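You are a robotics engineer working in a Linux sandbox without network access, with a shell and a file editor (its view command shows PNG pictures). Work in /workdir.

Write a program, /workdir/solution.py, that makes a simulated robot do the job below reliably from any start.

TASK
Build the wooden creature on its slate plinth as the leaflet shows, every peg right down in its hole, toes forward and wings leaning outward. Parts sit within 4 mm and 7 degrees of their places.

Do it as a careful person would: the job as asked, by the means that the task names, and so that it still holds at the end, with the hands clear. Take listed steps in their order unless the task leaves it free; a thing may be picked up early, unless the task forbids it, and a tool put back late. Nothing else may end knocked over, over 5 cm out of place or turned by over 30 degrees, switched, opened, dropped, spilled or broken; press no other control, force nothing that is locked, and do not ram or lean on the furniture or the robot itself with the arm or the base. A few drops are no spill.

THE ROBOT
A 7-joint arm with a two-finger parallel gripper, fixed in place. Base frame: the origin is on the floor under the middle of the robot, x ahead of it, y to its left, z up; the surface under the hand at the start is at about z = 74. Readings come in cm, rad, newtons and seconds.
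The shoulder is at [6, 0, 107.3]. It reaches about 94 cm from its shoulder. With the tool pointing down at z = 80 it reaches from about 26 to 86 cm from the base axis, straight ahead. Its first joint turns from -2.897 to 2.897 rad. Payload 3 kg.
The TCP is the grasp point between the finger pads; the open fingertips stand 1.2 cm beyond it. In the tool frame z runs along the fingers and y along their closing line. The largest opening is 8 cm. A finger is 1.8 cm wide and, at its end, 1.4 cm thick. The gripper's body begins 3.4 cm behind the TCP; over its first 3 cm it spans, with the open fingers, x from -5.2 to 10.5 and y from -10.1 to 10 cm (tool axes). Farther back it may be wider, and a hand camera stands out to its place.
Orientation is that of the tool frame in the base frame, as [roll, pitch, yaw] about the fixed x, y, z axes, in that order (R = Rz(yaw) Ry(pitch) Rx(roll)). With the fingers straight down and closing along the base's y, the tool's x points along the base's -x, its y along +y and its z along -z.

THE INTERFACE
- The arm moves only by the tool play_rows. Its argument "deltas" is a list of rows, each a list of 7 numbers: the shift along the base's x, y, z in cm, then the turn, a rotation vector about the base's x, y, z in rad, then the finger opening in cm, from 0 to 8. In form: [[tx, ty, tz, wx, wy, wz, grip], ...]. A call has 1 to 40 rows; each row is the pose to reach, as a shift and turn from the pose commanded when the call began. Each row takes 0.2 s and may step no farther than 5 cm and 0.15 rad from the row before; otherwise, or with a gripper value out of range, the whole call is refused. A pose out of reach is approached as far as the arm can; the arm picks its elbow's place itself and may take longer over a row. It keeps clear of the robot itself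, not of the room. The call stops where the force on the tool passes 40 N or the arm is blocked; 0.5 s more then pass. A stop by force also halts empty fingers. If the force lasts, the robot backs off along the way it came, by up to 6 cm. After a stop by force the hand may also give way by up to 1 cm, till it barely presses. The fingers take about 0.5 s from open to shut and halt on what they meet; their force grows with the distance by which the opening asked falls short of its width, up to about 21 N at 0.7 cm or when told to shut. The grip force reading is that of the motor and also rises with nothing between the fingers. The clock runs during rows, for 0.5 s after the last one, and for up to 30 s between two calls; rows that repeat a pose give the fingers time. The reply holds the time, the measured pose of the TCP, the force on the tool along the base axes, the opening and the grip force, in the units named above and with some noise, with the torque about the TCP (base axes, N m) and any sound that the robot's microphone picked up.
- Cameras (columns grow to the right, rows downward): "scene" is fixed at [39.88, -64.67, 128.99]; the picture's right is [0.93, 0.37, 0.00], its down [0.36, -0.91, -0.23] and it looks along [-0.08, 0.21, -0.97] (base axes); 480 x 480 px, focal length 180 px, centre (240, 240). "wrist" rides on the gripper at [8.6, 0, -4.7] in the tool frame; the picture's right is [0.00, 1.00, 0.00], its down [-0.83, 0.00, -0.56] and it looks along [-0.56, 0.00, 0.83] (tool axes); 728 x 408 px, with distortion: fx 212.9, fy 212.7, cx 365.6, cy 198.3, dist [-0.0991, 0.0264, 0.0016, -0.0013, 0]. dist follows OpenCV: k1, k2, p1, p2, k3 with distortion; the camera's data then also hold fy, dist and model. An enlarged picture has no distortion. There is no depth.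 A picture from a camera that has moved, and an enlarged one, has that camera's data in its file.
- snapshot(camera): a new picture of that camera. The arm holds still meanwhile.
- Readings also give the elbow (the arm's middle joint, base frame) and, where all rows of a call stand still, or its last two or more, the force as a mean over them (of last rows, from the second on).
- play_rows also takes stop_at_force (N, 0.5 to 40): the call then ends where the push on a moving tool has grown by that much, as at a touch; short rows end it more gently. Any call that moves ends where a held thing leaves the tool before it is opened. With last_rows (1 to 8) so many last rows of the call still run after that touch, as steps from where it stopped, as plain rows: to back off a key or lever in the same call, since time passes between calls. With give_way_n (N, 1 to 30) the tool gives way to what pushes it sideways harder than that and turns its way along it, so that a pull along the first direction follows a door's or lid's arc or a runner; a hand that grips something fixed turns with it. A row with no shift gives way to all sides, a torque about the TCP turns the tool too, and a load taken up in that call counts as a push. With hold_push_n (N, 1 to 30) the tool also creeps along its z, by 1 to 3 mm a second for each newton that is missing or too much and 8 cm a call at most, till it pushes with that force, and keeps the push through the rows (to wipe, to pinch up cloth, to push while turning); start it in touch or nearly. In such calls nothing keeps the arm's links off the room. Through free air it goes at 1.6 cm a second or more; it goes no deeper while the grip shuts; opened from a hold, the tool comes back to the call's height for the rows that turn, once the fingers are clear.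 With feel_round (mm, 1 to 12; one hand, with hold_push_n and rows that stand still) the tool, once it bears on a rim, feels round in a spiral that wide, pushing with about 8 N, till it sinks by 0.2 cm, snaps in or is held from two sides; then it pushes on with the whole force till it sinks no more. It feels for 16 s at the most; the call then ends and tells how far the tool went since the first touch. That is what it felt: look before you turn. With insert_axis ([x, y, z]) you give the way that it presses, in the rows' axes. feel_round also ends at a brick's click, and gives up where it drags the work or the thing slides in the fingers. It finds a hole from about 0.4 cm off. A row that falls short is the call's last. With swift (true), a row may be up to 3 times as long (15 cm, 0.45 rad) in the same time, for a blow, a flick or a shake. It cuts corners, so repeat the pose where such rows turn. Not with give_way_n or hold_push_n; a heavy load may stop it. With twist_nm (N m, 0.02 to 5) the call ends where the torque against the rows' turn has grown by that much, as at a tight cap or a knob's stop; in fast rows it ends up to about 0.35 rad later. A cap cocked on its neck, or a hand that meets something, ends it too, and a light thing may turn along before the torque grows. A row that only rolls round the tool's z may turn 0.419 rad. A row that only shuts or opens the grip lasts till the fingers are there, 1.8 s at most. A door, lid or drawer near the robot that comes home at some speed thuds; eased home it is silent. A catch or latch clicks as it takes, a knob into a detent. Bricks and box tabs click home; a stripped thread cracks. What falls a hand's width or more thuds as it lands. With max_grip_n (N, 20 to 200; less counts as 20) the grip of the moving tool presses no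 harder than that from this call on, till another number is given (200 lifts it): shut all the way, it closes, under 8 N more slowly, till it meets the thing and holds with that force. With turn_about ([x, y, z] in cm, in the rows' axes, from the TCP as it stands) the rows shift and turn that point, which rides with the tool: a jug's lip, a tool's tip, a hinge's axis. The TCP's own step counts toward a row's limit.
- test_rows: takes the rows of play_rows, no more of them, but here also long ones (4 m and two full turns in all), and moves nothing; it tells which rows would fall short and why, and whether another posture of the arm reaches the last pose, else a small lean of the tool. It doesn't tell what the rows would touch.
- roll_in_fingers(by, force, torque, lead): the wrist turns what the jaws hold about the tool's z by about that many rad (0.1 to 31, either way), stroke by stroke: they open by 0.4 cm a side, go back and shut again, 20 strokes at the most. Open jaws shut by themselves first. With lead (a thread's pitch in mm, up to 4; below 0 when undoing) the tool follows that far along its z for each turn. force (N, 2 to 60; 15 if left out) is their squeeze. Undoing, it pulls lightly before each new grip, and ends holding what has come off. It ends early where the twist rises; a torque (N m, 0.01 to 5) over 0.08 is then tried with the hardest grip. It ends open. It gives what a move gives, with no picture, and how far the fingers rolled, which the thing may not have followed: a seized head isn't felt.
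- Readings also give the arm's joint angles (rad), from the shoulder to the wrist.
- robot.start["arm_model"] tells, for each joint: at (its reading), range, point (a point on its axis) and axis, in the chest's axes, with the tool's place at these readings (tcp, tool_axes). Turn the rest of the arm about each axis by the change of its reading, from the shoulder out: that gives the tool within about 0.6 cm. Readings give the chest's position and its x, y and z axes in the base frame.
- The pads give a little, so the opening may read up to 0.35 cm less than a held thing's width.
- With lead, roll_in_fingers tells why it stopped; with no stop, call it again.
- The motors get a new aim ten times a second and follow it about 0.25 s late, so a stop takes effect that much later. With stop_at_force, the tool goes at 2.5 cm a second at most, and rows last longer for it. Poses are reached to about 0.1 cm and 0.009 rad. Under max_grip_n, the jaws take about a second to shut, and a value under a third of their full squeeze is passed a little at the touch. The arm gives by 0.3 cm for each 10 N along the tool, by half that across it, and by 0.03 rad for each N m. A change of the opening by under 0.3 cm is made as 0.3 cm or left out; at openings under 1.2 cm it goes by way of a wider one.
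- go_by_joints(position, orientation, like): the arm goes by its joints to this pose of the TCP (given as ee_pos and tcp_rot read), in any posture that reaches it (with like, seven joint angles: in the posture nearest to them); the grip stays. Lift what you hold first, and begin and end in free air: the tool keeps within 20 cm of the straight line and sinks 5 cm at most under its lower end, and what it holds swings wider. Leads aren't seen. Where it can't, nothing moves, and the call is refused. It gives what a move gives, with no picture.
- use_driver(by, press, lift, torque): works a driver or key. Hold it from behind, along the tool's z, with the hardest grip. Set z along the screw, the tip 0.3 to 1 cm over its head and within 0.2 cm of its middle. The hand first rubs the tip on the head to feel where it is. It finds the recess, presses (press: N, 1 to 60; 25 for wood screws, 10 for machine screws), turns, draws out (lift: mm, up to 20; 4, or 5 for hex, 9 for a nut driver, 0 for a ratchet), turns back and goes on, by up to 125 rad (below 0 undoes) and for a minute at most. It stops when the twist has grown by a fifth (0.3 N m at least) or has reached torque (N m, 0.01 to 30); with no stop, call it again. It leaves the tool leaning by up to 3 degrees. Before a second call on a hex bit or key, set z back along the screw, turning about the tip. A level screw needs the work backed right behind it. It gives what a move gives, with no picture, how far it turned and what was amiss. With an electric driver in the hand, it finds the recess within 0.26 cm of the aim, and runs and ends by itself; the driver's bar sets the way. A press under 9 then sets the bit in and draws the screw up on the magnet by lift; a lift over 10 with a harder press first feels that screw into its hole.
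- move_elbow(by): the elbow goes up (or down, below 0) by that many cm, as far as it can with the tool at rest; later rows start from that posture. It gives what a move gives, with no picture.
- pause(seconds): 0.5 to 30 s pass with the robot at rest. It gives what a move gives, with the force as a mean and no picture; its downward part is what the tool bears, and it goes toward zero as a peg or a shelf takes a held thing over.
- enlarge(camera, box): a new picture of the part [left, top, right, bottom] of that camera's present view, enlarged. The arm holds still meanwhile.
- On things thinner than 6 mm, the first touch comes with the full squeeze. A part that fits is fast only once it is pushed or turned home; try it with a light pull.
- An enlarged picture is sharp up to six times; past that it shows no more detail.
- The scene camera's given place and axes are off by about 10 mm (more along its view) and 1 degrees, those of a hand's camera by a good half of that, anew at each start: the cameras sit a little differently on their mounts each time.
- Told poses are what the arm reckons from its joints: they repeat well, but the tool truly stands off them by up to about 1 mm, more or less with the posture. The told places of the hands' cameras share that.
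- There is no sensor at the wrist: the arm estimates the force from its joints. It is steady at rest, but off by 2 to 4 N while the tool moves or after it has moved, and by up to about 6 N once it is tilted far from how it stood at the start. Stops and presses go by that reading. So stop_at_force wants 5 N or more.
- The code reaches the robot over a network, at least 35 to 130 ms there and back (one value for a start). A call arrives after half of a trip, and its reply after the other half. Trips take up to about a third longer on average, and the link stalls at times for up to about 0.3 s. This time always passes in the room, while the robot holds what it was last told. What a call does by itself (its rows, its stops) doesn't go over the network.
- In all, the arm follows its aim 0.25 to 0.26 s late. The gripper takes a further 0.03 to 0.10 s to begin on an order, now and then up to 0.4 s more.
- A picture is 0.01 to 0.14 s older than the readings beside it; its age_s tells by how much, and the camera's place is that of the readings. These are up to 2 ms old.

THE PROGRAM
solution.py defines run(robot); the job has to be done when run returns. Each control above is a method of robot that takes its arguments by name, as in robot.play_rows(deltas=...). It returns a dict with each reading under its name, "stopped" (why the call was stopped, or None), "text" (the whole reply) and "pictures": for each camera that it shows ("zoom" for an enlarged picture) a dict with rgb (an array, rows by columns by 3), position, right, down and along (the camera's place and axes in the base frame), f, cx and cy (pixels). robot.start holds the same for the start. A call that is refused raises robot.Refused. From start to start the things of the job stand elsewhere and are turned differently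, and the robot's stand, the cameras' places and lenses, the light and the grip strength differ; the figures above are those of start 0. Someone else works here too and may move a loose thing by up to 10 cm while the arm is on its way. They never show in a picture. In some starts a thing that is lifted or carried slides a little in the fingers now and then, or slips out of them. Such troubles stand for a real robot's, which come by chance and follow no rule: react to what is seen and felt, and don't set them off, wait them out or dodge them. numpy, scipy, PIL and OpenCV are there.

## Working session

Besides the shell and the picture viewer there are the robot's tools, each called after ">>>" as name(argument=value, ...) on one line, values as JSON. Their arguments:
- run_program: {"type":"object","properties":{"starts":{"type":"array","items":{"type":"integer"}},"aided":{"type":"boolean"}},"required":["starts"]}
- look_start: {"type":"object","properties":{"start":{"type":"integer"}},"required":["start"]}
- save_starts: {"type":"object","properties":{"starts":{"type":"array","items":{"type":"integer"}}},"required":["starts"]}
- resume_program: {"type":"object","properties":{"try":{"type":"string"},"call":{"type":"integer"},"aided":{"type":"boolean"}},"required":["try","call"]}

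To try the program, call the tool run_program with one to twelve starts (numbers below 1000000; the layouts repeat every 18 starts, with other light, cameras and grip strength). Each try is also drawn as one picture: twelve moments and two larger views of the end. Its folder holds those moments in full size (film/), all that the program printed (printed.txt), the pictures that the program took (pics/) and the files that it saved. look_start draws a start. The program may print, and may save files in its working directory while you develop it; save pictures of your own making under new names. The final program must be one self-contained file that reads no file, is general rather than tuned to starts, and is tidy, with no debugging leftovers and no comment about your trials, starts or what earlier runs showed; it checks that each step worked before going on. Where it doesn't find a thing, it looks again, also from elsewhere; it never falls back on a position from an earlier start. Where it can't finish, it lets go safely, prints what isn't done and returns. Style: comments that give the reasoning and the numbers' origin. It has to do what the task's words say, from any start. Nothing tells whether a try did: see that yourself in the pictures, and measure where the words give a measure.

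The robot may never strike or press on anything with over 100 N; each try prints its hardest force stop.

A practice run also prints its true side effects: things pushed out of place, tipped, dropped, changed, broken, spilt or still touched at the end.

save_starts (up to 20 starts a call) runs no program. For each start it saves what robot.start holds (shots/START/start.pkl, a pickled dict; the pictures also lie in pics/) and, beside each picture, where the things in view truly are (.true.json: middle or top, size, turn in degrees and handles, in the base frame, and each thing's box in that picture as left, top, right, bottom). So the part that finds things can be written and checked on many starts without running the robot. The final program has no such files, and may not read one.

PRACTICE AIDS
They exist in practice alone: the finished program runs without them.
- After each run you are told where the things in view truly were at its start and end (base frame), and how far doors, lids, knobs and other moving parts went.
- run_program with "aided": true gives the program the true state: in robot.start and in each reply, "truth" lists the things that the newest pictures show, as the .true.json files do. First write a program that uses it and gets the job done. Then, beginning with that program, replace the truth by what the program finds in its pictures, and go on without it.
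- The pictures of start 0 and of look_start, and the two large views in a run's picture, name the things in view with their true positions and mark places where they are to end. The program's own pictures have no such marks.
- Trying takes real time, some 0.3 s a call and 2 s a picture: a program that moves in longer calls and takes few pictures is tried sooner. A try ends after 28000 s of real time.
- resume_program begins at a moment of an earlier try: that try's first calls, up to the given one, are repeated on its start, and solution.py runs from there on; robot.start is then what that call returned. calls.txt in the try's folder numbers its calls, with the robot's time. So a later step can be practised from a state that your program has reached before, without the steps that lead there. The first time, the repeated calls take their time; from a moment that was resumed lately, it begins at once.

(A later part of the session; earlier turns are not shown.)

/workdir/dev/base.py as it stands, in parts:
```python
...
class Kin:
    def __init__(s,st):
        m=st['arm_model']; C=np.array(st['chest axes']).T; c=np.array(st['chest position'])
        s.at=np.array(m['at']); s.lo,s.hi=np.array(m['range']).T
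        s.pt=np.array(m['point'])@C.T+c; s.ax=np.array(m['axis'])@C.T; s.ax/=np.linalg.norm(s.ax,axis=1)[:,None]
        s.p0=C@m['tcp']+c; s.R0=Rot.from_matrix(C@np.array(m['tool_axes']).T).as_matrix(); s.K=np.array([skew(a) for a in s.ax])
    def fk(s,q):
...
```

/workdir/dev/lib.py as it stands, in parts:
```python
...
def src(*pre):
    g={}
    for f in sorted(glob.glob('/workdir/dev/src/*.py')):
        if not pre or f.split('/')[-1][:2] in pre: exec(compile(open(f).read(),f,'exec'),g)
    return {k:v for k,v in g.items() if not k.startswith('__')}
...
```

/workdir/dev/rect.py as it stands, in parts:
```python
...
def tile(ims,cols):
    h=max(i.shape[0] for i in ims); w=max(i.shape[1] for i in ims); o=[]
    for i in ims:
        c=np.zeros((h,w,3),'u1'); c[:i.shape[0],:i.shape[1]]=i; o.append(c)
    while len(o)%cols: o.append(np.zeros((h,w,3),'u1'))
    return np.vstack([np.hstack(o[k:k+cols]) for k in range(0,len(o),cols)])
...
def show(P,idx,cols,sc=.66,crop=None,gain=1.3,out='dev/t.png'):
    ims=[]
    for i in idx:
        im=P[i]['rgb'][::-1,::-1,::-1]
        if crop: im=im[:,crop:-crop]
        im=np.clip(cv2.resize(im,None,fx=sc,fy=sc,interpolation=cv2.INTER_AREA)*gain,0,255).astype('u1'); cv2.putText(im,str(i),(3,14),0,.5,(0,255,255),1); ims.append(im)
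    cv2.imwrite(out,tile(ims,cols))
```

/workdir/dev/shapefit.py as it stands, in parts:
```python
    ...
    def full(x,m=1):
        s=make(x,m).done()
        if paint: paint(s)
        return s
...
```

View /workdir/dev/t.png

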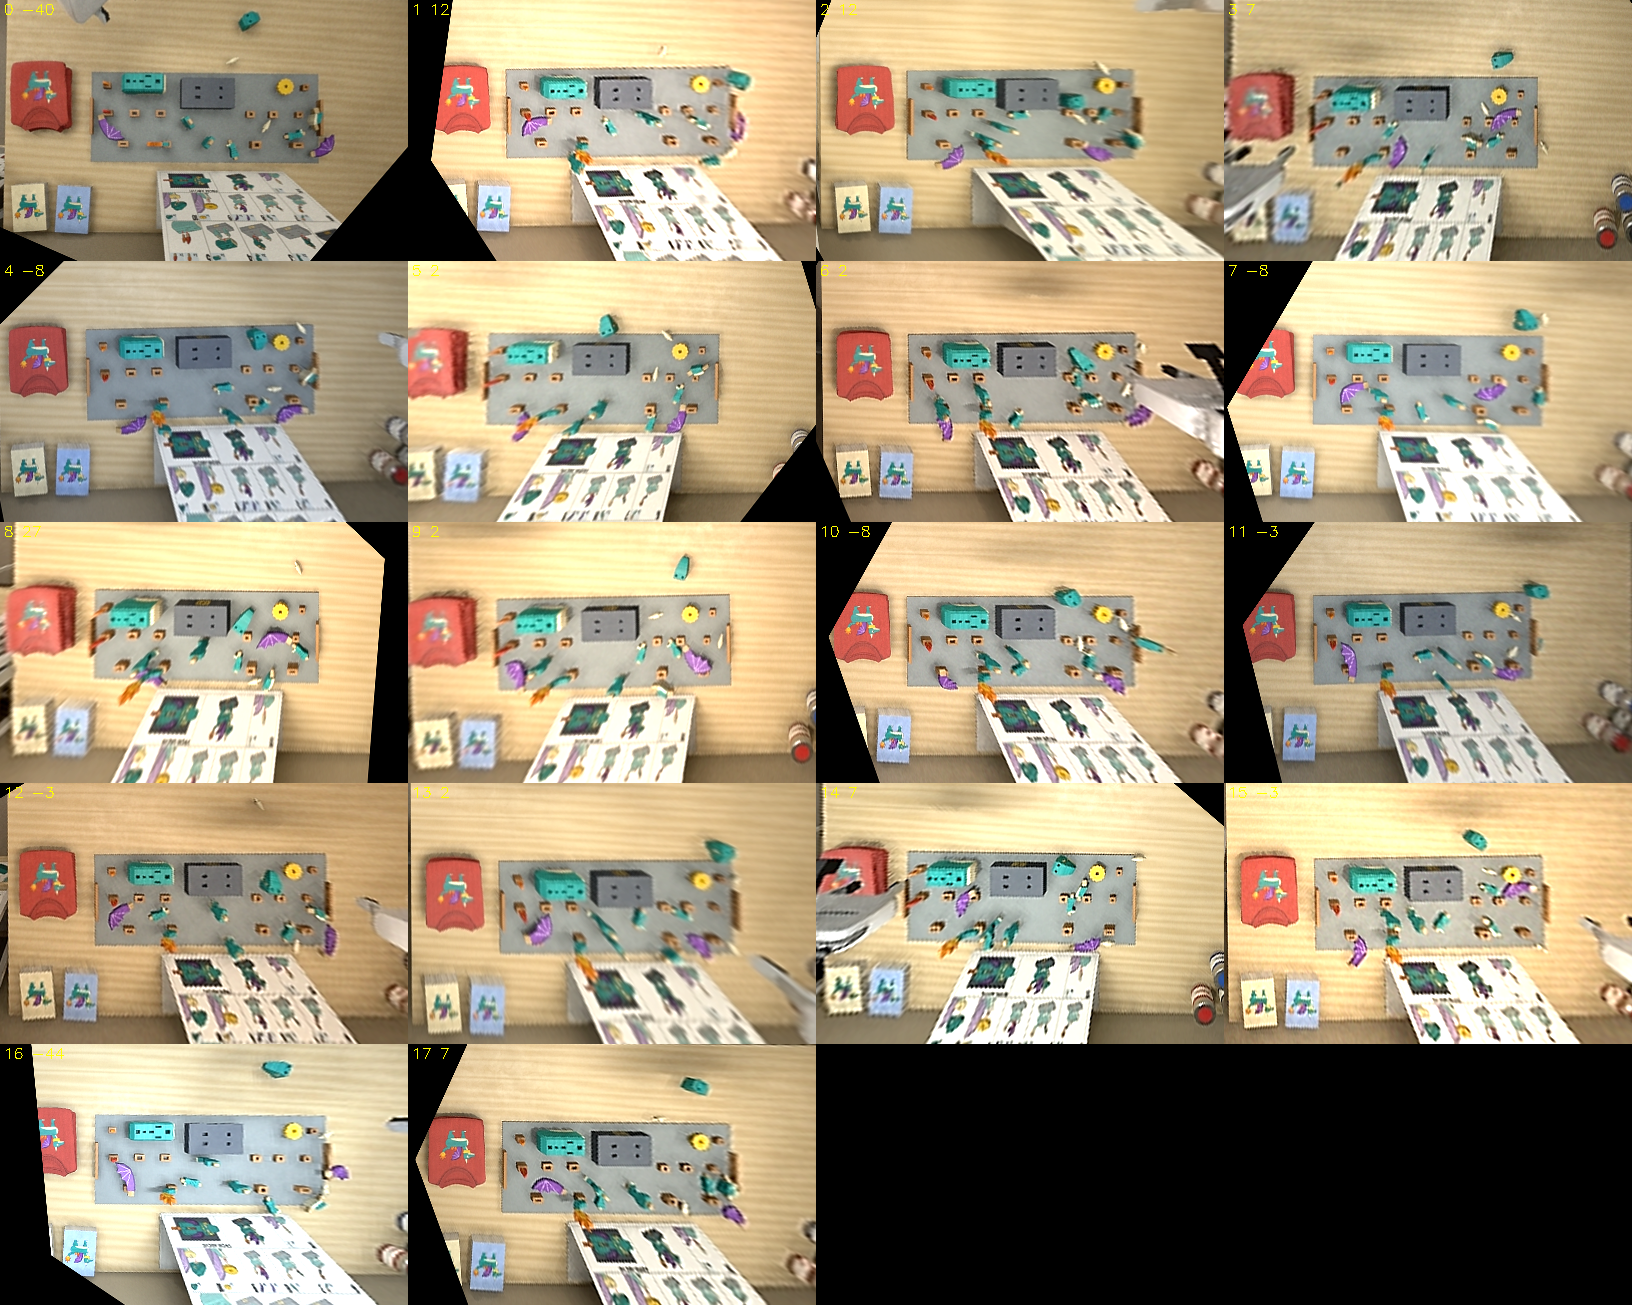

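```bash
cd /workdir
cat > dev/src/10_geometry.py <<'EOF'
"""Builds the wooden creature on its slate plinth, in the order of the leaflet.

Every part has a measured model. The wrist camera is calibrated on the plinth, the parts are
found by colour and their models are fitted to the pictures' edges. For each part a grasp is
chosen that is clear of everything both where it lies and where it goes; if there is none, the
part is first stood in its holder on the parts board or laid down anew. Its place in the fingers
is measured before it is set in, and its seat is checked afterwards.

Units: cm, rad, N. Poses are 4 x 4 matrices. A part's own frame has x toward the creature's nose,
y to its left and z up, and its origin is where the part bears on the one below it.
"""
import functools
import itertools
import sys

import cv2
import numpy as np
from scipy.optimize import least_squares
from scipy.spatial import ConvexHull
from scipy.spatial.transform import Rotation

EX, EY, EZ = np.eye(3)


class Trouble(Exception):
    """A step did not work; the caller may try it another way."""


# ---------------------------------------------------------------------------- geometry

def unit(v):
    v = np.asarray(v, float)
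    return v / np.maximum(np.linalg.norm(v, axis=-1, keepdims=True), 1e-12)


def turn(vector):
    return cv2.Rodrigues(np.asarray(vector, float))[0]


def turn_vector(R):
    return Rotation.from_matrix(R).as_rotvec()


def turn_onto(a, b):
    """The shortest turn that takes direction a onto direction b."""
    axis = np.cross(a, b)
    if np.linalg.norm(axis) < 1e-9:
        axis = np.cross(a, np.eye(3)[np.argmin(np.abs(a))])
    return turn(unit(axis) * np.arccos(np.clip(np.dot(unit(a), unit(b)), -1, 1)))


def level(azimuth):
    return np.array([np.cos(azimuth), np.sin(azimuth), 0])


def pose(p=(0, 0, 0), R=np.eye(3)):
    T = np.eye(4)
    T[:3, :3], T[:3, 3] = R, p
    return T


def inverse(T):
    return pose(-T[:3, :3].T @ T[:3, 3], T[:3, :3].T)


def carry(T, points):
    return np.asarray(points) @ T[:3, :3].T + T[:3, 3]


def shifted(T, by):
    return pose(T[:3, 3] + by, T[:3, :3])


def turned_about(T, R, centre):
    return pose(centre + R @ (T[:3, 3] - centre), R @ T[:3, :3])


def heading(T):
    return np.arctan2(T[1, 0], T[0, 0])


def between(A, B, t):
    R = turn(t * turn_vector(B[:3, :3] @ A[:3, :3].T)) @ A[:3, :3]
    return pose(A[:3, 3] + t * (B[:3, 3] - A[:3, 3]), R)


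def apart(A, B):
    """Distance and angle between two poses."""
    cosine = ((A[:3, :3] * B[:3, :3]).sum() - 1) / 2
    return np.linalg.norm(A[:3, 3] - B[:3, 3]), np.arccos(np.clip(cosine, -1, 1))


def convex_pieces(outline):
    """Cuts a counter-clockwise polygon into convex ones; gives lists of its corner numbers."""
    def left(a, b, c):
        (ux, uy), (vx, vy) = outline[b] - outline[a], outline[c] - outline[a]
        return ux * vy - uy * vx

    def split(ring):
        n = len(ring)
        hollow = [k for k in range(n) if left(ring[k - 1], ring[k], ring[(k + 1) % n]) < -1e-9]
        if not hollow:
            return [ring]
        ring = ring[hollow[0]:] + ring[:hollow[0]]
        a = ring[0]
        for k in sorted(range(2, n - 1), key=lambda k: np.linalg.norm(outline[ring[k]] - outline[a])):
            b = ring[k]
            inward = left(a, ring[1], b) > 0 or left(ring[-1], a, b) > 0
            crossed = any(left(a, b, c) * left(a, b, d) < 0 and left(c, d, a) * left(c, d, b) < 0
                          for c, d in zip(ring, ring[1:] + [a]))
            if inward and not crossed:
                return split(ring[:k + 1]) + split(ring[k:] + [a])
        return [ring]
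    return split(list(range(len(outline))))


def rectangle(length, width, z, x=0.0, y=0.0):
    return np.array([[x + sx * length / 2, y + sy * width / 2, z]
                     for sx, sy in ((1, -1), (1, 1), (-1, 1), (-1, -1))])


def circle(radius, z, x=0.0, y=0.0, n=20):
    a = np.arange(n) * 2 * np.pi / n
    return np.c_[x + radius * np.cos(a), y + radius * np.sin(a), np.full(n, z)]


def section(x, half, low, high, bevel=None):
    """A cross-section at x: a rectangle, or an octagon with its corners cut by bevel = (across, up)."""
    side = [(half, low), (half, high)]
    if bevel:
        side = [(half - bevel[0], low), (half, low + bevel[1]), (half, high - bevel[1]), (half - bevel[0], high)]
    return np.array([(x, y, z) for y, z in side] + [(x, -y, z) for y, z in side[::-1]])


def thinned(points, step):
    return points[np.unique(np.round(points / step), axis=0, return_index=True)[1]]


class Shape:
    """A rigid thing: convex pieces (to draw it and to hide things) and the edges that show.

    An edge is an OUTLINE, seen where one of its two faces is turned away from the camera, a RIM,
    where a face meets a dark hole, or a SEAM, where a peg leaves the painted wood.
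    """
    OUTLINE, RIM, SEAM = range(3)

    def __init__(self, name, colour):
        self.name, self.colour, self.pieces, self.edges, self.peg_length = name, colour, [], [], 0.0

    def _edge(self, a, b, n1, n2, kind, colour, rounding=0.0):
        self.edges.append((a, b, n1, n2, kind, colour or self.colour, rounding))

    def loft(self, rings, colour=None, rounding=0.0, pieces=None):
        """A solid through rings of corresponding corners, each counter-clockwise about the way on."""
        rings = np.asarray(rings, float)
        ahead = np.roll(rings, -1, 1)
        sides = unit(np.cross(ahead[1:] - rings[:-1], rings[1:] - ahead[:-1]))
        caps = unit(np.cross(rings, ahead).sum(1))
        faces = np.concatenate([-caps[:1, None] + 0 * sides[:1], sides, caps[-1:, None] + 0 * sides[:1]])
        for i, k in np.ndindex(rings.shape[:2]):
            self._edge(rings[i, k], ahead[i, k], faces[i, k], faces[i + 1, k], self.OUTLINE, colour, rounding)
            if i:
                self._edge(rings[i - 1, k], rings[i, k], faces[i, k - 1], faces[i, k], self.OUTLINE, colour, rounding)
        for corners in pieces or [slice(None)]:
            self.pieces.append((rings[:, corners].reshape(-1, 3), colour or self.colour))
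        return self

    def box(self, xs, ys, zs, colour=None):
        return self.loft([rectangle(np.ptp(xs), np.ptp(ys), z, np.mean(xs), np.mean(ys)) for z in zs], colour)

    def plate(self, outline, thickness, colour=None, lean=0.0):
        """A counter-clockwise (x, z) outline sawn from a board; lean is its shift in y per cm of height."""
        outline = np.asarray(outline, float)
        x, z = outline.T
        rings = [np.c_[x, side * thickness / 2 + lean * z, z] for side in (1, -1)]
        return self.loft(rings, colour, 0.08, convex_pieces(outline))

    def peg(self, length, width, root, tip, x=0.0):
        """A square peg from height root to height tip; its end is chamfered by 0.18 over 0.25 cm."""
        rings = [rectangle(length, width, root, x), rectangle(length, width, tip - np.sign(tip - root) * 0.25, x),
                 rectangle(length - 0.36, width - 0.36, tip, x)]
        self.loft(rings if tip > root else rings[::-1], "peg")
        for a, b in zip(rings[0], np.roll(rings[0], -1, 0)):
            self._edge(a, b, unit(np.cross(b - a, EZ)), np.sign(root - tip) * EZ, self.SEAM, "peg")
        return self

    def hole(self, ring):
        for a, b in zip(ring, np.roll(ring, -1, 0)):
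            self._edge(a, b, EZ, unit(np.cross(EZ, b - a)), self.RIM, None)
        return self

    def done(self, step=0.15, pale=None):
        """Samples the edges and works out the pieces' planes. pale(x, z) tells where teal gives way to cream."""
        a, b, n1, n2, kind, colour, rounding = map(np.array, zip(*self.edges))
        counts = np.ceil(np.linalg.norm(b - a, axis=1) / step).astype(int)
        k = np.repeat(np.arange(len(a)), counts)
        t = np.concatenate([(np.arange(n) + 0.5) / n for n in counts])[:, None]
        at, colour = a[k] + t * (b - a)[k], colour[k]
        if pale:
            colour = np.where(pale(at[:, 0], at[:, 2]) & (colour == "teal"), "any", colour)
        self.samples = dict(at=at, along=unit(b - a)[k], n1=n1[k], n2=n2[k], kind=kind[k], colour=colour,
                            rounding=rounding[k])
        self.hulls = [ConvexHull(p) for p, _ in self.pieces]
        self.planes = [np.unique(h.equations.round(5), axis=0) for h in self.hulls]
        self.corners = np.vstack([p for p, _ in self.pieces])
        self.middle = (self.corners.min(0) + self.corners.max(0)) / 2
        self.radius = np.linalg.norm(self.corners - self.middle, axis=1).max()
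        self.centre_of_mass = np.average([p.mean(0) for p, _ in self.pieces], 0, [h.volume for h in self.hulls])
        return self

    @functools.lru_cache(maxsize=None)
    def skin(self, step):
        """Points on the surface, about a step apart."""
        points = []
        for hull in self.hulls:
            for corners in hull.points[hull.simplices]:
                n = int(1.5 * np.linalg.norm(corners - np.roll(corners, 1, 0), axis=1).max() / step) + 1
                i, j = np.triu_indices(n + 1)
                points.append(np.c_[i, j - i, n - j] / n @ corners)
        return np.vstack([self.corners, thinned(np.vstack(points), step)])

    def resting(self, down):
        """The way down once the shape is laid on a flat top with about that side down."""
        planes = ConvexHull(self.corners).equations
        height = -(planes[:, :3] @ self.centre_of_mass + planes[:, 3])
        for _ in range(4):      # it topples from facet to facet of its hull, toward the one below its weight
            down = planes[np.argmax(planes[:, :3] @ down / height), :3]
        return down

    def hides(self, eye, points, slack=0.03):
        """Which points are hidden from the eye by this shape (all in its own frame)."""
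        hidden = np.zeros(len(points), bool)
        for planes in self.planes:
            d0 = points @ planes[:, :3].T + planes[:, 3] + slack
            d1 = planes[:, :3] @ eye + planes[:, 3] + slack
            t = d0 / np.where(np.abs(d0 - d1) < 1e-9, 1e-9, d0 - d1)
            enter = np.where(d0 > 0, np.where(d1 > 0, 2, t), 0).max(1)
            leave = np.where((d0 <= 0) & (d1 > 0), t, 1).min(1)
            hidden |= enter < leave
        return hidden


class Thing:
    """A shape and where it is. A part that is built in has its seat; a holder has the part that it takes."""

    def __init__(self, shape, T, takes=()):
        self.shape, self.T, self.takes, self.seat = shape, T, takes, None

    @property
    def middle(self):
        return carry(self.T, self.shape.middle)


EOF
cat > dev/src/20_models.py <<'EOF'
# ---------------------------------------------------------------------------- the kit, as measured in close-ups

TABLE, MAT, PLINTH_HEIGHT = 74.0, 74.6, 2.6
PLAY = 0.08                     # a hole is so much wider than its peg
LEAN = 0.286                    # a wing leans outward by 16 degrees from its peg


def part(shape, rests, pinches, peg_length=0.0, pale=None):
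    """Adds how a part may lie (ways down, the usual ones first) and where it may be pinched.

    A pinch is a point, the closing line through it and a cost: 0 for broad parallel faces.
    """
    shape.done(pale=pale)
    shape.peg_length, shape.pinches = peg_length, pinches
    settled = [shape.resting(down) for down in rests]
    shape.rests = [s if s @ down > 0.7 else down for s, down in zip(settled, rests)]
    return shape


def raised(degrees):
    """The x axis, raised toward z."""
    return turn(-np.radians(degrees) * EY) @ EX


def wing(name, side):
    shape = Shape(name, "purple").plate(
        [(-1.26, 0), (1.28, 0), (1.4, 1.89), (0.91, 4.36), (-0.09, 6.5), (-2.3, 7.7), (-5.32, 7.88), (-4.29, 6.4),
         (-4.67, 5.04), (-3.28, 4.7), (-3.18, 3.23), (-1.89, 2.8), (-1.29, 1.28)], 0.6, lean=side * LEAN)
    normal = unit(EY - side * LEAN * EZ)
    return part(shape.peg(1.8, 0.6, 0, -1.8), (EY, -EY),
                [((x, side * LEAN * z, z), line, cost) for x, z, line, cost in (
                    (-0.2, 4.2, normal, 0), (-1.0, 5.6, normal, 0), (0, 0.9, EX, 0.6), (-1.1, 3.9, raised(7), 0.8))], 1.8)


def crest(name, colour, outline, peg):
    height = outline[4][1]
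    return part(Shape(name, colour).plate(outline, 0.68).peg(peg, 0.68, 0, -1.8), (EY, -EY),
                [((-0.1, 0, 0.42 * height), EY, 0), ((-0.05, 0, 0.25 * height), raised(6), 1)], 1.8)


def ruff_ring(z):
    """Twelve lobes, each traced by four corners."""
    return circle(1, z, n=48) * np.c_[np.tile([[2.61], [2.52], [2.3], [2.52]], (12, 2)), np.ones(48)]


def body():
    shape = Shape("body", "teal").loft([section(*s, bevel=(0.5, 0.69)) for s in (
        (-6.89, 2.35, 1.74, 3.24), (-6.53, 2.56, 0.92, 4.15), (-5.68, 2.78, 0.21, 5), (-4.08, 2.8, 0, 5),
        (5.76, 2.8, 0, 5), (6.38, 2.6, 0.43, 4.42), (6.89, 2.5, 1.37, 3.73))])
    for length, width, x, y in ((1.4, 1.2, 4.35, 0), (1.8, 0.6, 1.45, 1.6), (1.8, 0.6, 1.45, -1.6),
                                (1.4, 0.7, -0.56, 0), (0.9, 0.7, -2.71, 0), (1.2, 1.0, -4.65, 0)):
        shape.hole(rectangle(length + PLAY, width + PLAY, 5, x, y))
    return part(shape, (-EZ, EZ, EY, -EY), [((0.1, 0, 3.3), EY, 0), ((0.1, 0, 1.7), EY, 0.3), ((0.1, 1.3, 2.5), EZ, 0.5),
                                            ((0.1, -1.3, 2.5), EZ, 0.5)],
                1.1, lambda x, z: (x > 6) & (z < 4) | (z < 1.2) & (x > -4))


def head():
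    shape = Shape("head", "teal").loft([section(x - HEAD_HOLE, *s) for x, *s in (
        (-3.39, 1.19, 0.7, 2.63), (-2.79, 1.9, 0, 3.4), (-0.12, 1.9, 0, 3.4), (2.91, 1.19, 0.21, 2.01),
        (3.39, 0.89, 0.6, 1.51))], rounding=0.08)
    for y in (-1.05, 1.05):
        shape.hole(circle(0.44, 3.4, HORN_X, y))
    return part(shape, (-EZ, EZ, EY, -EY, -EX),
                [((-1.1 - HEAD_HOLE, 0, 1.9), EY, 0), ((-1.1 - HEAD_HOLE, 0, 1.7), EZ, 0.3),
                 ((-HEAD_HOLE, 0, 1.1), EX, 1)], 1.2, lambda x, z: (x + HEAD_HOLE > -0.3) & (z < 0.9))


HEAD_HOLE = -1.45               # the hole under the head, from the head's middle
HORN_X = -1.81 - HEAD_HOLE
BODY_X = 0.0                    # the body's middle over the plinth's

FRONT_LEG = part(
    Shape("front leg", "teal").plate([(-1, 0), (1.6, 0), (1.4, 0.7), (0.6, 1), (0.5, 2), (0.92, 3.4), (1, 4.6),
                                      (-1.38, 4.6), (-1.4, 3.8), (-1, 2.4), (-1.1, 1)], 1.4)
    .peg(1, 1, 0, -1.2).peg(1, 1, 4.6, 5.7, -0.2), (EY, -EY, -EZ, EZ, EX, -EX),
    [((-0.2, 0, 4.1), raised(-2), 0.1), ((-0.2, 0, 3.9), EY, 0), ((-0.2, 0, 5.1), EX, 0.5), ((-0.2, 0, 5.1), EY, 0.5)],
    1.2, lambda x, z: (x > 0.3) & (z < 0.65))
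HIND_LEG = part(
    Shape("hind leg", "teal").plate([(-1.2, 0), (2.15, 0), (1.9, 0.73), (0.4, 0.93), (0.3, 1.7), (1.4, 2.73),
                                     (1.8, 3.8), (1.6, 4.6), (-2, 4.6), (-2.3, 3.65), (-2.1, 2.6), (-1.33, 1.62),
                                     (-1.4, 0.8)], 1.4)
    .peg(1.6, 1, 0, -1.2).peg(1.6, 1, 4.6, 5.7, -0.2), (EY, -EY, -EZ, EZ, EX, -EX),
    [((-0.25, 0, 3.65), raised(13), 0.4), ((-0.27, 0, 3.7), raised(-18), 0.4), ((-0.2, 0, 3.8), EY, 0),
     ((-0.2, 0, 5.1), EX, 0.3), ((-0.2, 0, 5.1), EY, 0.2)], 1.2, lambda x, z: (x > 0.7) & (z < 0.65))
NECK = part(
    Shape("neck", "teal").loft([rectangle(2.6, 2.43, 0), rectangle(2.64, 2.5, 1.55, 0.85),
                                rectangle(2.25, 2.15, 3.2, 1.58)], rounding=0.15)
    .peg(1.4, 1.2, 0, -1.8).peg(1, 1, 3.2, 5.2, 1.6), (EY, -EY, -EZ, EZ, EX, -EX),
    [((1.6, 0, 4.1), EX, 0), ((1.6, 0, 4.1), EY, 0.2), ((0.8, 0, 1.3), EY, 0.4), ((0.85, 0, 1.5), raised(-29), 0.6)],
    1.8, lambda x, z: x - 0.43 * z > 0.6)
TAIL = part(
    Shape("tail", "teal").plate([(-1.3, 0), (0.83, 0), (0.23, 1.21), (-1.66, 1.56), (-2.83, 2.19), (-3.32, 3.3),
                                 (-4.6, 3.0), (-4.06, 1.51), (-2.74, 0.36)], 1.2)
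    .plate([(-4.6, 3.2), (-3.35, 3.25), (-2.1, 4.96), (-3.06, 5.15), (-2.65, 6.99), (-3.79, 6.35), (-4.51, 8.05),
            (-4.99, 6.33), (-6.13, 7.05), (-5.57, 5.19), (-6.63, 5.32), (-5.64, 3.58)], 1.2, "orange")
    .peg(1.2, 1, 0, -1.8), (EY, -EY),
    [((-0.5, 0, 0.8), EY, 0), ((-1.8, 0, 1.0), EY, 0.2), ((-3.7, 0, 2.5), raised(22), 1)], 1.8)
RED_CREST = crest("red crest", "red", [(-0.98, 0), (0.98, 0), (0.8, 1.33), (0.04, 2.48), (-0.86, 3.18), (-1.17, 1.38)], 1.4)
ORANGE_CREST = crest("orange crest", "orange",
                     [(-0.73, 0), (0.73, 0), (0.66, 0.92), (0.06, 1.73), (-0.61, 2.2), (-0.81, 1.06)], 0.9)
LEFT_WING, RIGHT_WING = wing("left wing", 1), wing("right wing", -1)
HORN = part(
    Shape("horn", "cream").loft([circle(r, z) for r, z in ((0.73, 0), (0.73, 1.2), (0.43, 2.55), (0.15, 3.5))])
    .loft([circle(r, z) for r, z in ((0.11, -1.3), (0.4, -0.9), (0.4, 0))]), (-EY,), [((0, 0, 0.6), EX, 0)], 1.3)
RUFF = part(Shape("ruff", "yellow").loft([ruff_ring(0), ruff_ring(0.8)]).hole(rectangle(1.06, 1.06, 0.8)), (-EZ,),
            [((0, 0, 0.4), EY, 0), ((0, 0, 0.4), EX, 0)], 2.0)
BODY, HEAD = body(), head()

PLINTH = Shape("plinth", "any").box((-8.5, 8.5), (-4.8, 4.8), (-PLINTH_HEIGHT, 0))
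for hole_length, hole_x, hole_y in ((1, 4, 1.5), (1, 4, -1.5), (1.6, -3.4, 1.5), (1.6, -3.4, -1.5)):
    PLINTH.hole(rectangle(hole_length + PLAY, 1 + PLAY, 0, hole_x, hole_y))
PLINTH.done()

# The leaflet's steps. A seat is a part, what bears it, and its place on that.
STEPS = [
    [(FRONT_LEG, PLINTH, (4, 1.5, 0)), (FRONT_LEG, PLINTH, (4, -1.5, 0))],
    [(HIND_LEG, PLINTH, (-3.4, 1.5, 0)), (HIND_LEG, PLINTH, (-3.4, -1.5, 0))],
    [(BODY, PLINTH, (BODY_X, 0, 4.6))],
    [(RED_CREST, BODY, (-0.56, 0, 5))],
    [(ORANGE_CREST, BODY, (-2.71, 0, 5))],
    [(TAIL, BODY, (-4.65, 0, 5))],
    [(NECK, BODY, (4.35, 0, 5))],
    [(LEFT_WING, BODY, (1.45, 1.6, 5)), (RIGHT_WING, BODY, (1.45, -1.6, 5))],
    [(RUFF, NECK, (1.6, 0, 3.2))],
    [(HEAD, NECK, (1.6, 0, 4.0))],
    [(HORN, HEAD, (HORN_X, 1.05, 3.4)), (HORN, HEAD, (HORN_X, -1.05, 3.4))],
]
KIT = [seat[0] for step in STEPS for seat in step]


def holder(length, width, height, round_hole=False):
    """A block on the board whose top, like a seat, is at its origin."""
    shape = Shape("holder", "holder").box((-length / 2, length / 2), (-width / 2, width / 2), (-height, 0))
    shape.hole(circle(0.44, 0) if round_hole else rectangle(length - 1.5, width - 1.1, 0))
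    return shape.done()


def board_fittings(board):
    """The holders of the parts board. Its frame is on the mat, under the middle of the plinth's place."""
    return [Thing(holder(*size), board @ pose((x, y, size[2])), takes) for takes, size, places in (
        ((FRONT_LEG,), (2.57, 2.18, 1.2), ((14.5, -6.5), (22, -6.5))),
        ((HIND_LEG,), (3.17, 2.18, 1.2), ((-15, -6.5), (-23.5, -6.5))),
        ((LEFT_WING, RIGHT_WING), (3.38, 1.77, 1.8), ((-27, -16.5), (29.5, -16.5))),
        ((HORN,), (1.97, 1.97, 1.3, True), ((32.5, 2.5), (30.5, -6.5))),
        ((NECK,), (2.98, 2.38, 1.8), ((16, -16.5),)),
        ((TAIL,), (2.77, 2.18, 1.8), ((-13, -16.5),)),
        ((RED_CREST,), (2.97, 1.88, 1.8), ((-32, -6.5),)),
        ((ORANGE_CREST,), (2.47, 1.88, 1.8), ((-32.5, 2.5),)),
        ((RUFF,), (2.6, 2.6, 0.9), ((25.5, 2.5),))) for x, y in places]


BOARD_X, BOARD_Y = (-38, 38), (-22.5, 7.5)
BOARD = (Shape("board", "grey").box(BOARD_X, BOARD_Y, (TABLE - MAT, 0))
         .box((-37.9, -36.7), (-13.5, -1.5), (0, 1.8), "holder").box((36.7, 37.9), (-13.5, -1.5), (0, 1.8), "holder")
         .done(1.0))
# The leaflet leans against the wall behind the board. Beyond the board's ends stand other things.
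SURROUNDINGS = (Shape("surroundings", "any")
                .loft([rectangle(44, 40, -0.6, 4.7, -45), rectangle(44, 21, 26.5, 4.7, -54.5)])
                .box((-90, 90), (-70, -46), (-0.6, 90)).box((-90, -44.5), (-14, 12), (-0.6, 4.5))
                .box((-90, -37), (-46, -27.5), (-0.6, 3)).box((48, 90), (-46, -20), (-0.6, 12)).done(10.0))

# The gripper in the tool frame; a finger's y starts at its pad's face.
PAD_X, PAD_Z = 0.9, (-0.5, 1.2)
FINGER = (Shape("finger", "any").box((-PAD_X, PAD_X), (0, 1.4), PAD_Z)
          .loft([rectangle(2.1, 0.9, -2.1, 0, 1.95), rectangle(1.8, 0.6, -0.5, 0, 1.1)])
          .box((-1.05, 1.05), (1.2, 2.4), (-3.4, -2.1)).done(1.0))
HAND = (Shape("hand", "any").box((-2, 2), (-10.1, 10.1), (-10.8, -3.4)).box((-5.2, -2), (-1.5, 1.5), (-8.1, -4.3))
        .box((7.1, 10.5), (-1.3, 1.3), (-8.1, -4.8)).box((2, 7.7), (-1.3, 1.3), (-10, -6))
        .box((-7.3, 7.3), (-7.3, 7.3), (-16, -11)).done(5.0))
PALM = Shape("palm", "any").box((-2, 2), (-10.1, 10.1), (-10.8, -3.4)).done(5.0)


def finger_poses(opening):
    return pose((0, opening / 2, 0)), pose((0, -opening / 2, 0), turn(np.pi * EZ))


EOF
cat > dev/src/40_planning.py <<'EOF'
# ---------------------------------------------------------------------------- room to move

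class Heights:
    """How high things stand on and around the board, widened by several margins.

    The hand always comes from above, so all that is under a thing's top counts as taken.
    """
    CELL, LOW, SIZE = 0.125, np.array([-70.0, -55.0]), np.array([1120, 880])
    MARGINS = np.array([0.1, 0.25, 0.5, 0.9, 1.5, 2.2])
    UPWARD = 0.7                # heights are better known than places, so they get less of the margin

    def __init__(self, board, things, under=None):
        self.board, self.into = board, inverse(board)
        if under is None:
            self.layers = np.zeros((len(self.MARGINS), *self.SIZE), np.float32)
            self.layers += (TABLE - MAT + self.UPWARD * self.MARGINS)[:, None, None]
        else:
            self.layers = under.layers.copy()
        for thing in things:
            for (corners, _), planes in zip(thing.shape.pieces, thing.shape.planes):
                T = self.into @ thing.T
                self._add(carry(T, corners), planes @ inverse(T))

    def plus(self, things):
        return Heights(self.board, things, self)

    def _add(self, corners, planes):
        low, high = (np.clip((v - self.LOW) / self.CELL, 0, self.SIZE).astype(int)
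                     for v in (corners.min(0)[:2] - 2.5, corners.max(0)[:2] + 2.5))
        if np.any(high <= low):
            return
        x, y = (self.LOW[i] + (np.arange(low[i], high[i]) + 0.5) * self.CELL for i in (0, 1))
        top, bottom = np.full((len(x), len(y)), corners[:, 2].max()), -np.inf
        for a, b, c, d in planes:
            z = -(a * x[:, None] + b * y + d - 0.01) / (c if abs(c) > 1e-4 else 1e-4)
            top, bottom = (np.minimum(top, z), bottom) if c > -1e-4 else (top, np.maximum(bottom, z))
        top = np.where((top > bottom) & (top > corners[:, 2].min()), top, -99).astype(np.float32)
        for layer, margin in zip(self.layers, self.MARGINS):
            disc = cv2.getStructuringElement(cv2.MORPH_ELLIPSE, (2 * round(margin / self.CELL) + 1,) * 2)
            patch = layer[low[0]:high[0], low[1]:high[1]]
            np.maximum(patch, cv2.dilate(top, disc) + self.UPWARD * margin, out=patch)

    def _cells(self, local):
        index = np.clip(((local[..., :2] - self.LOW) / self.CELL).astype(int), 0, self.SIZE - 1)
        return index[..., 0] * self.SIZE[1] + index[..., 1]

    def top(self, points, layer=0):
        """The height of what stands at these places, or within that layer's margin of them."""
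        cells = self._cells(carry(self.into, points))
        return self.layers[layer].ravel()[cells] - self.UPWARD * self.MARGINS[layer] + self.board[2, 3]

    def room(self, poses, points):
        """For each pose, the widest margin that all the points keep; 0 if they keep none."""
        poses = self.into @ np.asarray(poses)
        local = points @ poses[:, :3, :3].transpose(0, 2, 1) + poses[:, None, :3, 3]
        cells, room, free = self._cells(local), np.zeros(len(poses)), np.arange(len(poses))
        for layer, margin in zip(self.layers, self.MARGINS):
            free = free[(local[free, :, 2] > layer.ravel()[cells[free]]).all(1)]
            room[free] = margin
        return room

    def gripper_room(self, poses, opening):
        """The hand's body is sampled coarsely, so 0.4 cm of its margin do not count."""
        fingers = np.vstack([carry(F, FINGER.skin(0.4)) for F in finger_poses(opening)])
        room = self.room(poses, fingers)
        free = np.flatnonzero(room)
        room[free] = np.clip(self.room(np.asarray(poses)[free], HAND.skin(1.2)) - 0.4, 0, room[free])
        return room


class Kinematics:
    """The arm's model, to tell beforehand how well it reaches a pose."""
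    SHOULDER = np.array([6.0, 0.0, 107.3])

    def __init__(self, start):
        model, axes, chest = start["arm_model"], np.array(start["chest axes"]).T, np.array(start["chest position"])
        self.at, (self.low, self.high) = np.array(model["at"]), np.array(model["range"]).T.copy()
        self.low[3] = 0.45      # here the elbow is stretched; beyond, it would bend the other way
        self.points, self.axes = np.array(model["point"]) @ axes.T + chest, unit(np.array(model["axis"]) @ axes.T)
        self.tool = pose(axes @ model["tcp"] + chest, Rotation.from_matrix(axes @ np.array(model["tool_axes"]).T).as_matrix())
        self.cross = np.array([np.cross(np.eye(3), axis) for axis in self.axes])

    def forward(self, q):
        """For many postures: the tool's place and axes, and the joints' points and axes."""
        R, t, points, axes = np.tile(np.eye(3), (len(q), 1, 1)), np.zeros((len(q), 3)), [], []
        for point, axis, K, angle in zip(self.points, self.axes, self.cross, (q - self.at).T[..., None, None]):
            points.append(R @ point + t)
            axes.append(R @ axis)
            R = R @ (np.eye(3) + np.sin(angle) * K + (1 - np.cos(angle)) * (K @ K))
            t = points[-1] - R @ point
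        return R @ self.tool[:3, 3] + t, R @ self.tool[:3, :3], np.stack(points, 1), np.stack(axes, 1)

    def solve(self, poses, q, steps=30):
        """Damped least squares from the postures q; gives postures and their strain, infinite where they miss."""
        for step in range(steps + 1):
            p, R, points, axes = self.forward(q)
            turns = Rotation.from_matrix(poses[:, :3, :3] @ R.transpose(0, 2, 1), assume_valid=True).as_rotvec()
            error = np.c_[(poses[:, :3, 3] - p) / 30, turns][..., None]     # 30 cm count as much as a radian
            if step == steps:
                break
            J = np.concatenate([np.cross(axes, p[:, None] - points) / 30, axes], 2).transpose(0, 2, 1)
            ease = 0.8 * (np.maximum(0, self.low + 0.45 - q) - np.maximum(0, q - self.high + 0.45))
            ease[:, 2] -= 0.1 * q[:, 2]
            ease = ease[..., None] * (step < steps - 4)
            JT = J.transpose(0, 2, 1)
            move = (JT @ np.linalg.solve(J @ JT + 1e-3 * np.eye(6), error - J @ ease) + ease)[..., 0]
            move *= 0.5 / np.maximum(np.abs(move).max(1), 0.5)[:, None]
            q = np.clip(q + move, self.low + 0.1, self.high - 0.1)
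        tight = np.maximum(0, 0.5 - np.minimum(q - self.low, self.high - q))
        strain = 6 * (tight ** 2).sum(1) + 0.3 * q[:, 2] ** 2 + 0.12 * q[:, 4] ** 2
        return q, np.where(np.linalg.norm(error[..., 0], axis=1) < 0.005, strain, np.inf)

    def links_clear(self, q, heights):
        """Whether forearm and wrist, taken as balls of 7 cm, stay above things."""
        points = self.forward(q)[2]
        balls = np.stack([points[:, 4], (points[:, 3] + points[:, 4]) / 2, (points[:, 4] + points[:, 6]) / 2], 1)
        rim = balls[:, :, None] + np.vstack([circle(5, -5, n=6), circle(7, 0, n=6), -7 * EZ])
        return (rim[..., 2] > heights.top(rim, -1) + 0.5).all((1, 2))

    def reach(self, poses, heights):
        """The easiest posture for each pose, out of five ways to set the wrist, and its strain."""
        poses, wrists = np.asarray(poses), np.array([(0, 0.9), (1.3, 0.9), (-1.3, 0.9), (2.4, 0.6), (-2.4, 0.6)])
        many, (twist, bend) = np.repeat(poses, len(wrists), 0), np.tile(wrists, (len(poses), 1)).T
        swing = 0.3 * np.sign(twist)
        azimuth = np.arctan2(many[:, 1, 3], many[:, 0, 3] - self.SHOULDER[0])
        middle = (self.low[6] + self.high[6]) / 2
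        q = np.c_[azimuth + swing, 0 * swing + 0.5, -swing, 0 * swing + 1.7, twist, bend, 0 * swing + middle]
        _, R, _, axes = self.forward(q)
        q[:, 6] += np.clip((Rotation.from_matrix(many[:, :3, :3] @ R.transpose(0, 2, 1)).as_rotvec() * axes[:, 6]).sum(1), -2.6, 2.6)
        q, strain = self.solve(many, q)
        strain = np.where(self.links_clear(q, heights), strain, np.inf).reshape(len(poses), -1)
        return q.reshape(len(poses), -1, 7)[np.arange(len(poses)), strain.argmin(1)], strain.min(1)


# ---------------------------------------------------------------------------- grasps

GAP = 0.3                       # each finger passes a part by at least this much


class Grasps:
    """All the ways to hold a part: the tool's poses in the part's frame, with widths and costs."""

    def __init__(self, shape):
        skin, found = shape.skin(0.12), []
        for pinch, (centre, line, cost) in enumerate(shape.pinches):
            across = (skin - centre) @ line
            near = np.linalg.norm(np.cross(skin - centre, line), axis=1) < 0.35
            low, high = across[near].min(), across[near].max()
            centre, width = centre + line * (low + high) / 2, high - low
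            first = unit(np.cross(line, np.cross(line, EZ if abs(line[2]) < 0.9 else EY)))
            for step in range(48):
                approach = turn(line * step * np.pi / 24) @ first
                for side in (1, -1):
                    T = pose(centre, np.c_[np.cross(side * line, approach), side * line, approach])
                    found += [(T @ pose(shift), width, cost + poor, pinch, (pinch, step, side))
                              for shift, poor in self._pad_places(carry(inverse(T), skin), width)]
        poses, widths, costs, pinches, ways = zip(*found)
        self.poses, self.widths, self.pinches = np.array(poses), np.array(widths), np.array(pinches)
        self.ways = np.unique(ways, axis=0, return_inverse=True)[1].ravel()     # grasps that differ by a shift only
        # A push on the peg tries to turn the part about the closing line, which only friction resists.
        lever = np.abs((np.cross(self.poses[:, :3, 3], EZ) * self.poses[:, :3, 1]).sum(1))
        self.costs, self.levers = np.array(costs), lever

    @staticmethod
    def _pad_places(skin, width):
        """For each depth of grip, the best sideways place of the pads, and how poor their hold is there."""
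        x, y, z = skin.T
        out = np.abs(y) - width / 2
        faces = [skin[(out > -0.09) & (side * y > 0)] for side in (1, -1)]
        proud, wide, high = skin[out > 0.07], skin[out > GAP - 0.1], skin[z < -2.9 + 0.3]
        for dz in (0.0, -0.35, -0.6, -0.85, -1.1):
            best = None
            for dx in (0, 0.3, -0.3, 0.6, -0.6):
                def under_pad(points, margin, back=PAD_Z[0]):
                    return ((np.abs(points[:, 0] - dx) < PAD_X + margin) & (points[:, 2] - dz < PAD_Z[1] + margin)
                            & (points[:, 2] - dz > back - margin))
                rise, aside = dz - high[:, 2], high[:, 0] - dx
                if (under_pad(proud, 0.08).any() or under_pad(wide, 0.08, -9).any()
                        or np.any((rise > 2.9) & (np.abs(aside) < 2.5) | (rise > 3.8) & (aside > -5.7))):
                    continue
                # The pads' corners count less: there the hold depends on how well the part was located.
                area = min(under_pad(f, 0).sum() + under_pad(f, -0.2).sum() for f in faces) * 0.12 ** 2 / 2
                poor = 0.5 / max(area, 1e-3) + 0.3 * np.hypot(dx, dz + 0.35)
                if area > 0.2 and (best is None or poor < best[1]):
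                    best = (dx, 0, dz), poor
            if best:
                yield best


grasps_of = functools.lru_cache(maxsize=None)(Grasps)


class Station:
    """A pose of a part, where it is or is to be, with the cost of each grasp there."""

    def __init__(self, shape, T, heights, kinematics, into=None, among=None):
        """into is the thing that takes the part's peg here; among are the grasps that matter."""
        self.T, self.into, grasps = T, into, grasps_of(shape)
        # A horn is round, so it can be taken, and set in, turned any way about its axis.
        spins = [pose(R=turn(EZ * a)) for a in np.arange(24 if shape is HORN else 1) * np.pi / 12]
        tools = np.stack([T @ spin @ grasps.poses for spin in spins])
        tilt = np.arccos(np.clip(-tools[..., 2, 2], -1, 1))
        roll = np.abs(tools[..., 2, 1])
        costs = np.where((tilt < 1.2) & (roll < 0.55), 0.6 * tilt ** 2 + 2 * roll ** 2, np.inf)
        if among is not None:
            costs[:, ~among] = np.inf
        for width in np.unique(grasps.widths):
            chosen = np.nonzero(np.isfinite(costs) & (grasps.widths == width))
            room = np.full(len(chosen[0]), np.inf)
            for back in (0, 1.5, 4):
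                free = room > 0
                backed = tools[chosen][free] @ pose((0, 0, -back))
                room[free] = np.minimum(room[free], heights.gripper_room(backed, width + 2 * GAP))
            costs[chosen] += np.where(room > 0, 0.1 / np.maximum(room, 0.01), np.inf)
        spin, grasp = np.nonzero(np.isfinite(costs))
        if len(grasp):
            _, first, same = np.unique(spin * len(grasps.ways) + grasps.ways[grasp], return_index=True, return_inverse=True)
            lifted = tools[spin[first], grasp[first]].copy()
            lifted[:, 2, 3] += 1.5
            costs[spin, grasp] += kinematics.reach(lifted, heights)[1][same]
        self.tools, self.costs = tools[costs.argmin(0), np.arange(costs.shape[1])], costs.min(0)


def best_grasp(shape, here, there):
    """The cheapest grasp that suits both stations: its cost and its number."""
    grasps = grasps_of(shape)
    costs = grasps.costs + here.costs + there.costs + (0.3 * grasps.levers if there.into else 0)
    return costs.min(), costs.argmin()


EOF
cat > dev/pt1.py <<'EOF'
from lib import *
import time
t=time.time(); G=src('10','20','40'); globals().update(G); print('load',time.time()-t)
for s in dict.fromkeys(KIT):
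    t=time.time(); g=grasps_of(s); print(s.name,len(s.skin(.12)),len(g.poses),[(int((g.pinches==i).sum()),g.widths[g.pinches==i][:1].round(2).tolist(),g.costs[g.pinches==i].min(initial=9).round(2)) for i in range(len(s.pinches))],round(time.time()-t,1),'com',s.centre_of_mass.round(1)); print('    rests',np.round(s.rests,2).tolist())
print(len(FINGER.skin(.4)),len(HAND.skin(1.2)))
EOF
cd dev && python pt1.py; python -c "import scipy; print(scipy.__version__)"
```

```text
load 0.1351943016052246
front leg 4053 940 [(374, [2.37], np.float64(0.34)), (358, [1.4], np.float64(0.21)), (112, [1.0], np.float64(1.34)), (96, [1.0], np.float64(1.21))] 0.4 com [-0.1 -0.   2.3]
    rests [[-0.0, 1.0, 0.0], [-0.0, -1.0, -0.0], [-0.0, 0.0, -1.0], [0.0, 0.0, 1.0], [0.99, -0.0, 0.13], [-0.99, 0.0, -0.1]]
hind leg 5294 1324 [(378, [4.06], np.float64(0.68)), (382, [3.84], np.float64(0.66)), (344, [1.4], np.float64(0.21)), (120, [1.6], np.float64(1.05)), (100, [1.0], np.float64(0.76))] 0.6 com [-0.2 -0.   2.4]
    rests [[-0.0, 1.0, 0.0], [-0.0, -1.0, -0.0], [0.0, -0.0, -1.0], [0.0, 0.0, 1.0], [1.0, 0.0, 0.09], [-0.94, 0.0, -0.33]]
body 22750 368 [(104, [5.6], np.float64(0.2)), (104, [5.6], np.float64(0.51)), (80, [5.0], np.float64(0.71)), (80, [5.0], np.float64(0.7))] 0.7 com [-0.6  0.   2.5]
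    rests [[-0.0, 0.0, -1.0], [-0.0, -0.0, 1.0], [-0.0, 1.0, -0.0], [-0.0, -1.0, -0.0]]
red crest 1751 942 [(462, [0.68], np.float64(0.21)), (480, [1.96], np.float64(1.33))] 0.3 com [-0.1 -0.   0.5]
    rests [[-0.0, 1.0, 0.0], [-0.0, -1.0, -0.0]]
orange crest 1148 960 [(480, [0.68], np.float64(0.21)), (480, [1.47], np.float64(1.39))] 0.3 com [-0.1 -0.   0.2]
    rests [[0.0, 1.0, -0.0], [0.0, -1.0, 0.0]]
tail 7029 564 [(298, [1.2], np.float64(0.21)), (266, [1.2], np.float64(0.4)), (0, [], np.float64(9.0))] 0.4 com [-3.2 -0.   3.2]
    rests [[-0.0, 1.0, 0.0], [-0.0, -1.0, -0.0]]
neck 4718 1202 [(250, [1.0], np.float64(0.35)), (244, [1.0], np.float64(0.56)), (372, [2.5], np.float64(0.61)), (336, [2.31], np.float64(0.77))] 0.5 com [0.8 0.  1.5]
    rests [[0.0, 1.0, -0.02], [0.0, -1.0, -0.02], [-0.0, -0.0, -1.0], [0.0, 0.0, 1.0], [0.9, -0.0, -0.43], [-0.9, 0.0, 0.44]]
left wing 7000 817 [(190, [0.58], np.float64(0.19)), (202, [0.58], np.float64(0.19)), (239, [2.65], np.float64(1.28)), (186, [4.23], np.float64(1.33))] 0.5 com [-1.3  1.1  3.7]
    rests [[0.0, 0.97, -0.23], [0.0, -0.96, 0.27]]
right wing 6979 822 [(188, [0.58], np.float64(0.17)), (202, [0.58], np.float64(0.19)), (228, [2.65], np.float64(1.31)), (204, [4.23], np.float64(1.33))] 0.5 com [-1.3 -1.1  3.7]
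    rests [[0.0, 0.96, 0.27], [0.0, -0.97, -0.23]]
ruff 4058 960 [(480, [5.22], np.float64(0.49)), (480, [5.22], np.float64(0.48))] 0.3 com [-0.  -0.   0.4]
    rests [[0.0, 0.0, -1.0]]
head 7071 1186 [(368, [3.8], np.float64(0.21)), (354, [3.4], np.float64(0.51)), (464, [6.78], np.float64(1.26))] 0.4 com [1.4 0.  1.4]
    rests [[0.07, 0.0, -1.0], [0.42, -0.0, 0.91], [0.23, 0.97, 0.0], [0.23, -0.97, -0.0], [-1.0, 0.0, -0.0]]
horn 1514 480 [(480, [1.46], np.float64(0.42))] 0.2 com [-0.   0.   1.5]
    rests [[-0.15, -0.96, 0.21]]
251 926
1.16.1
```

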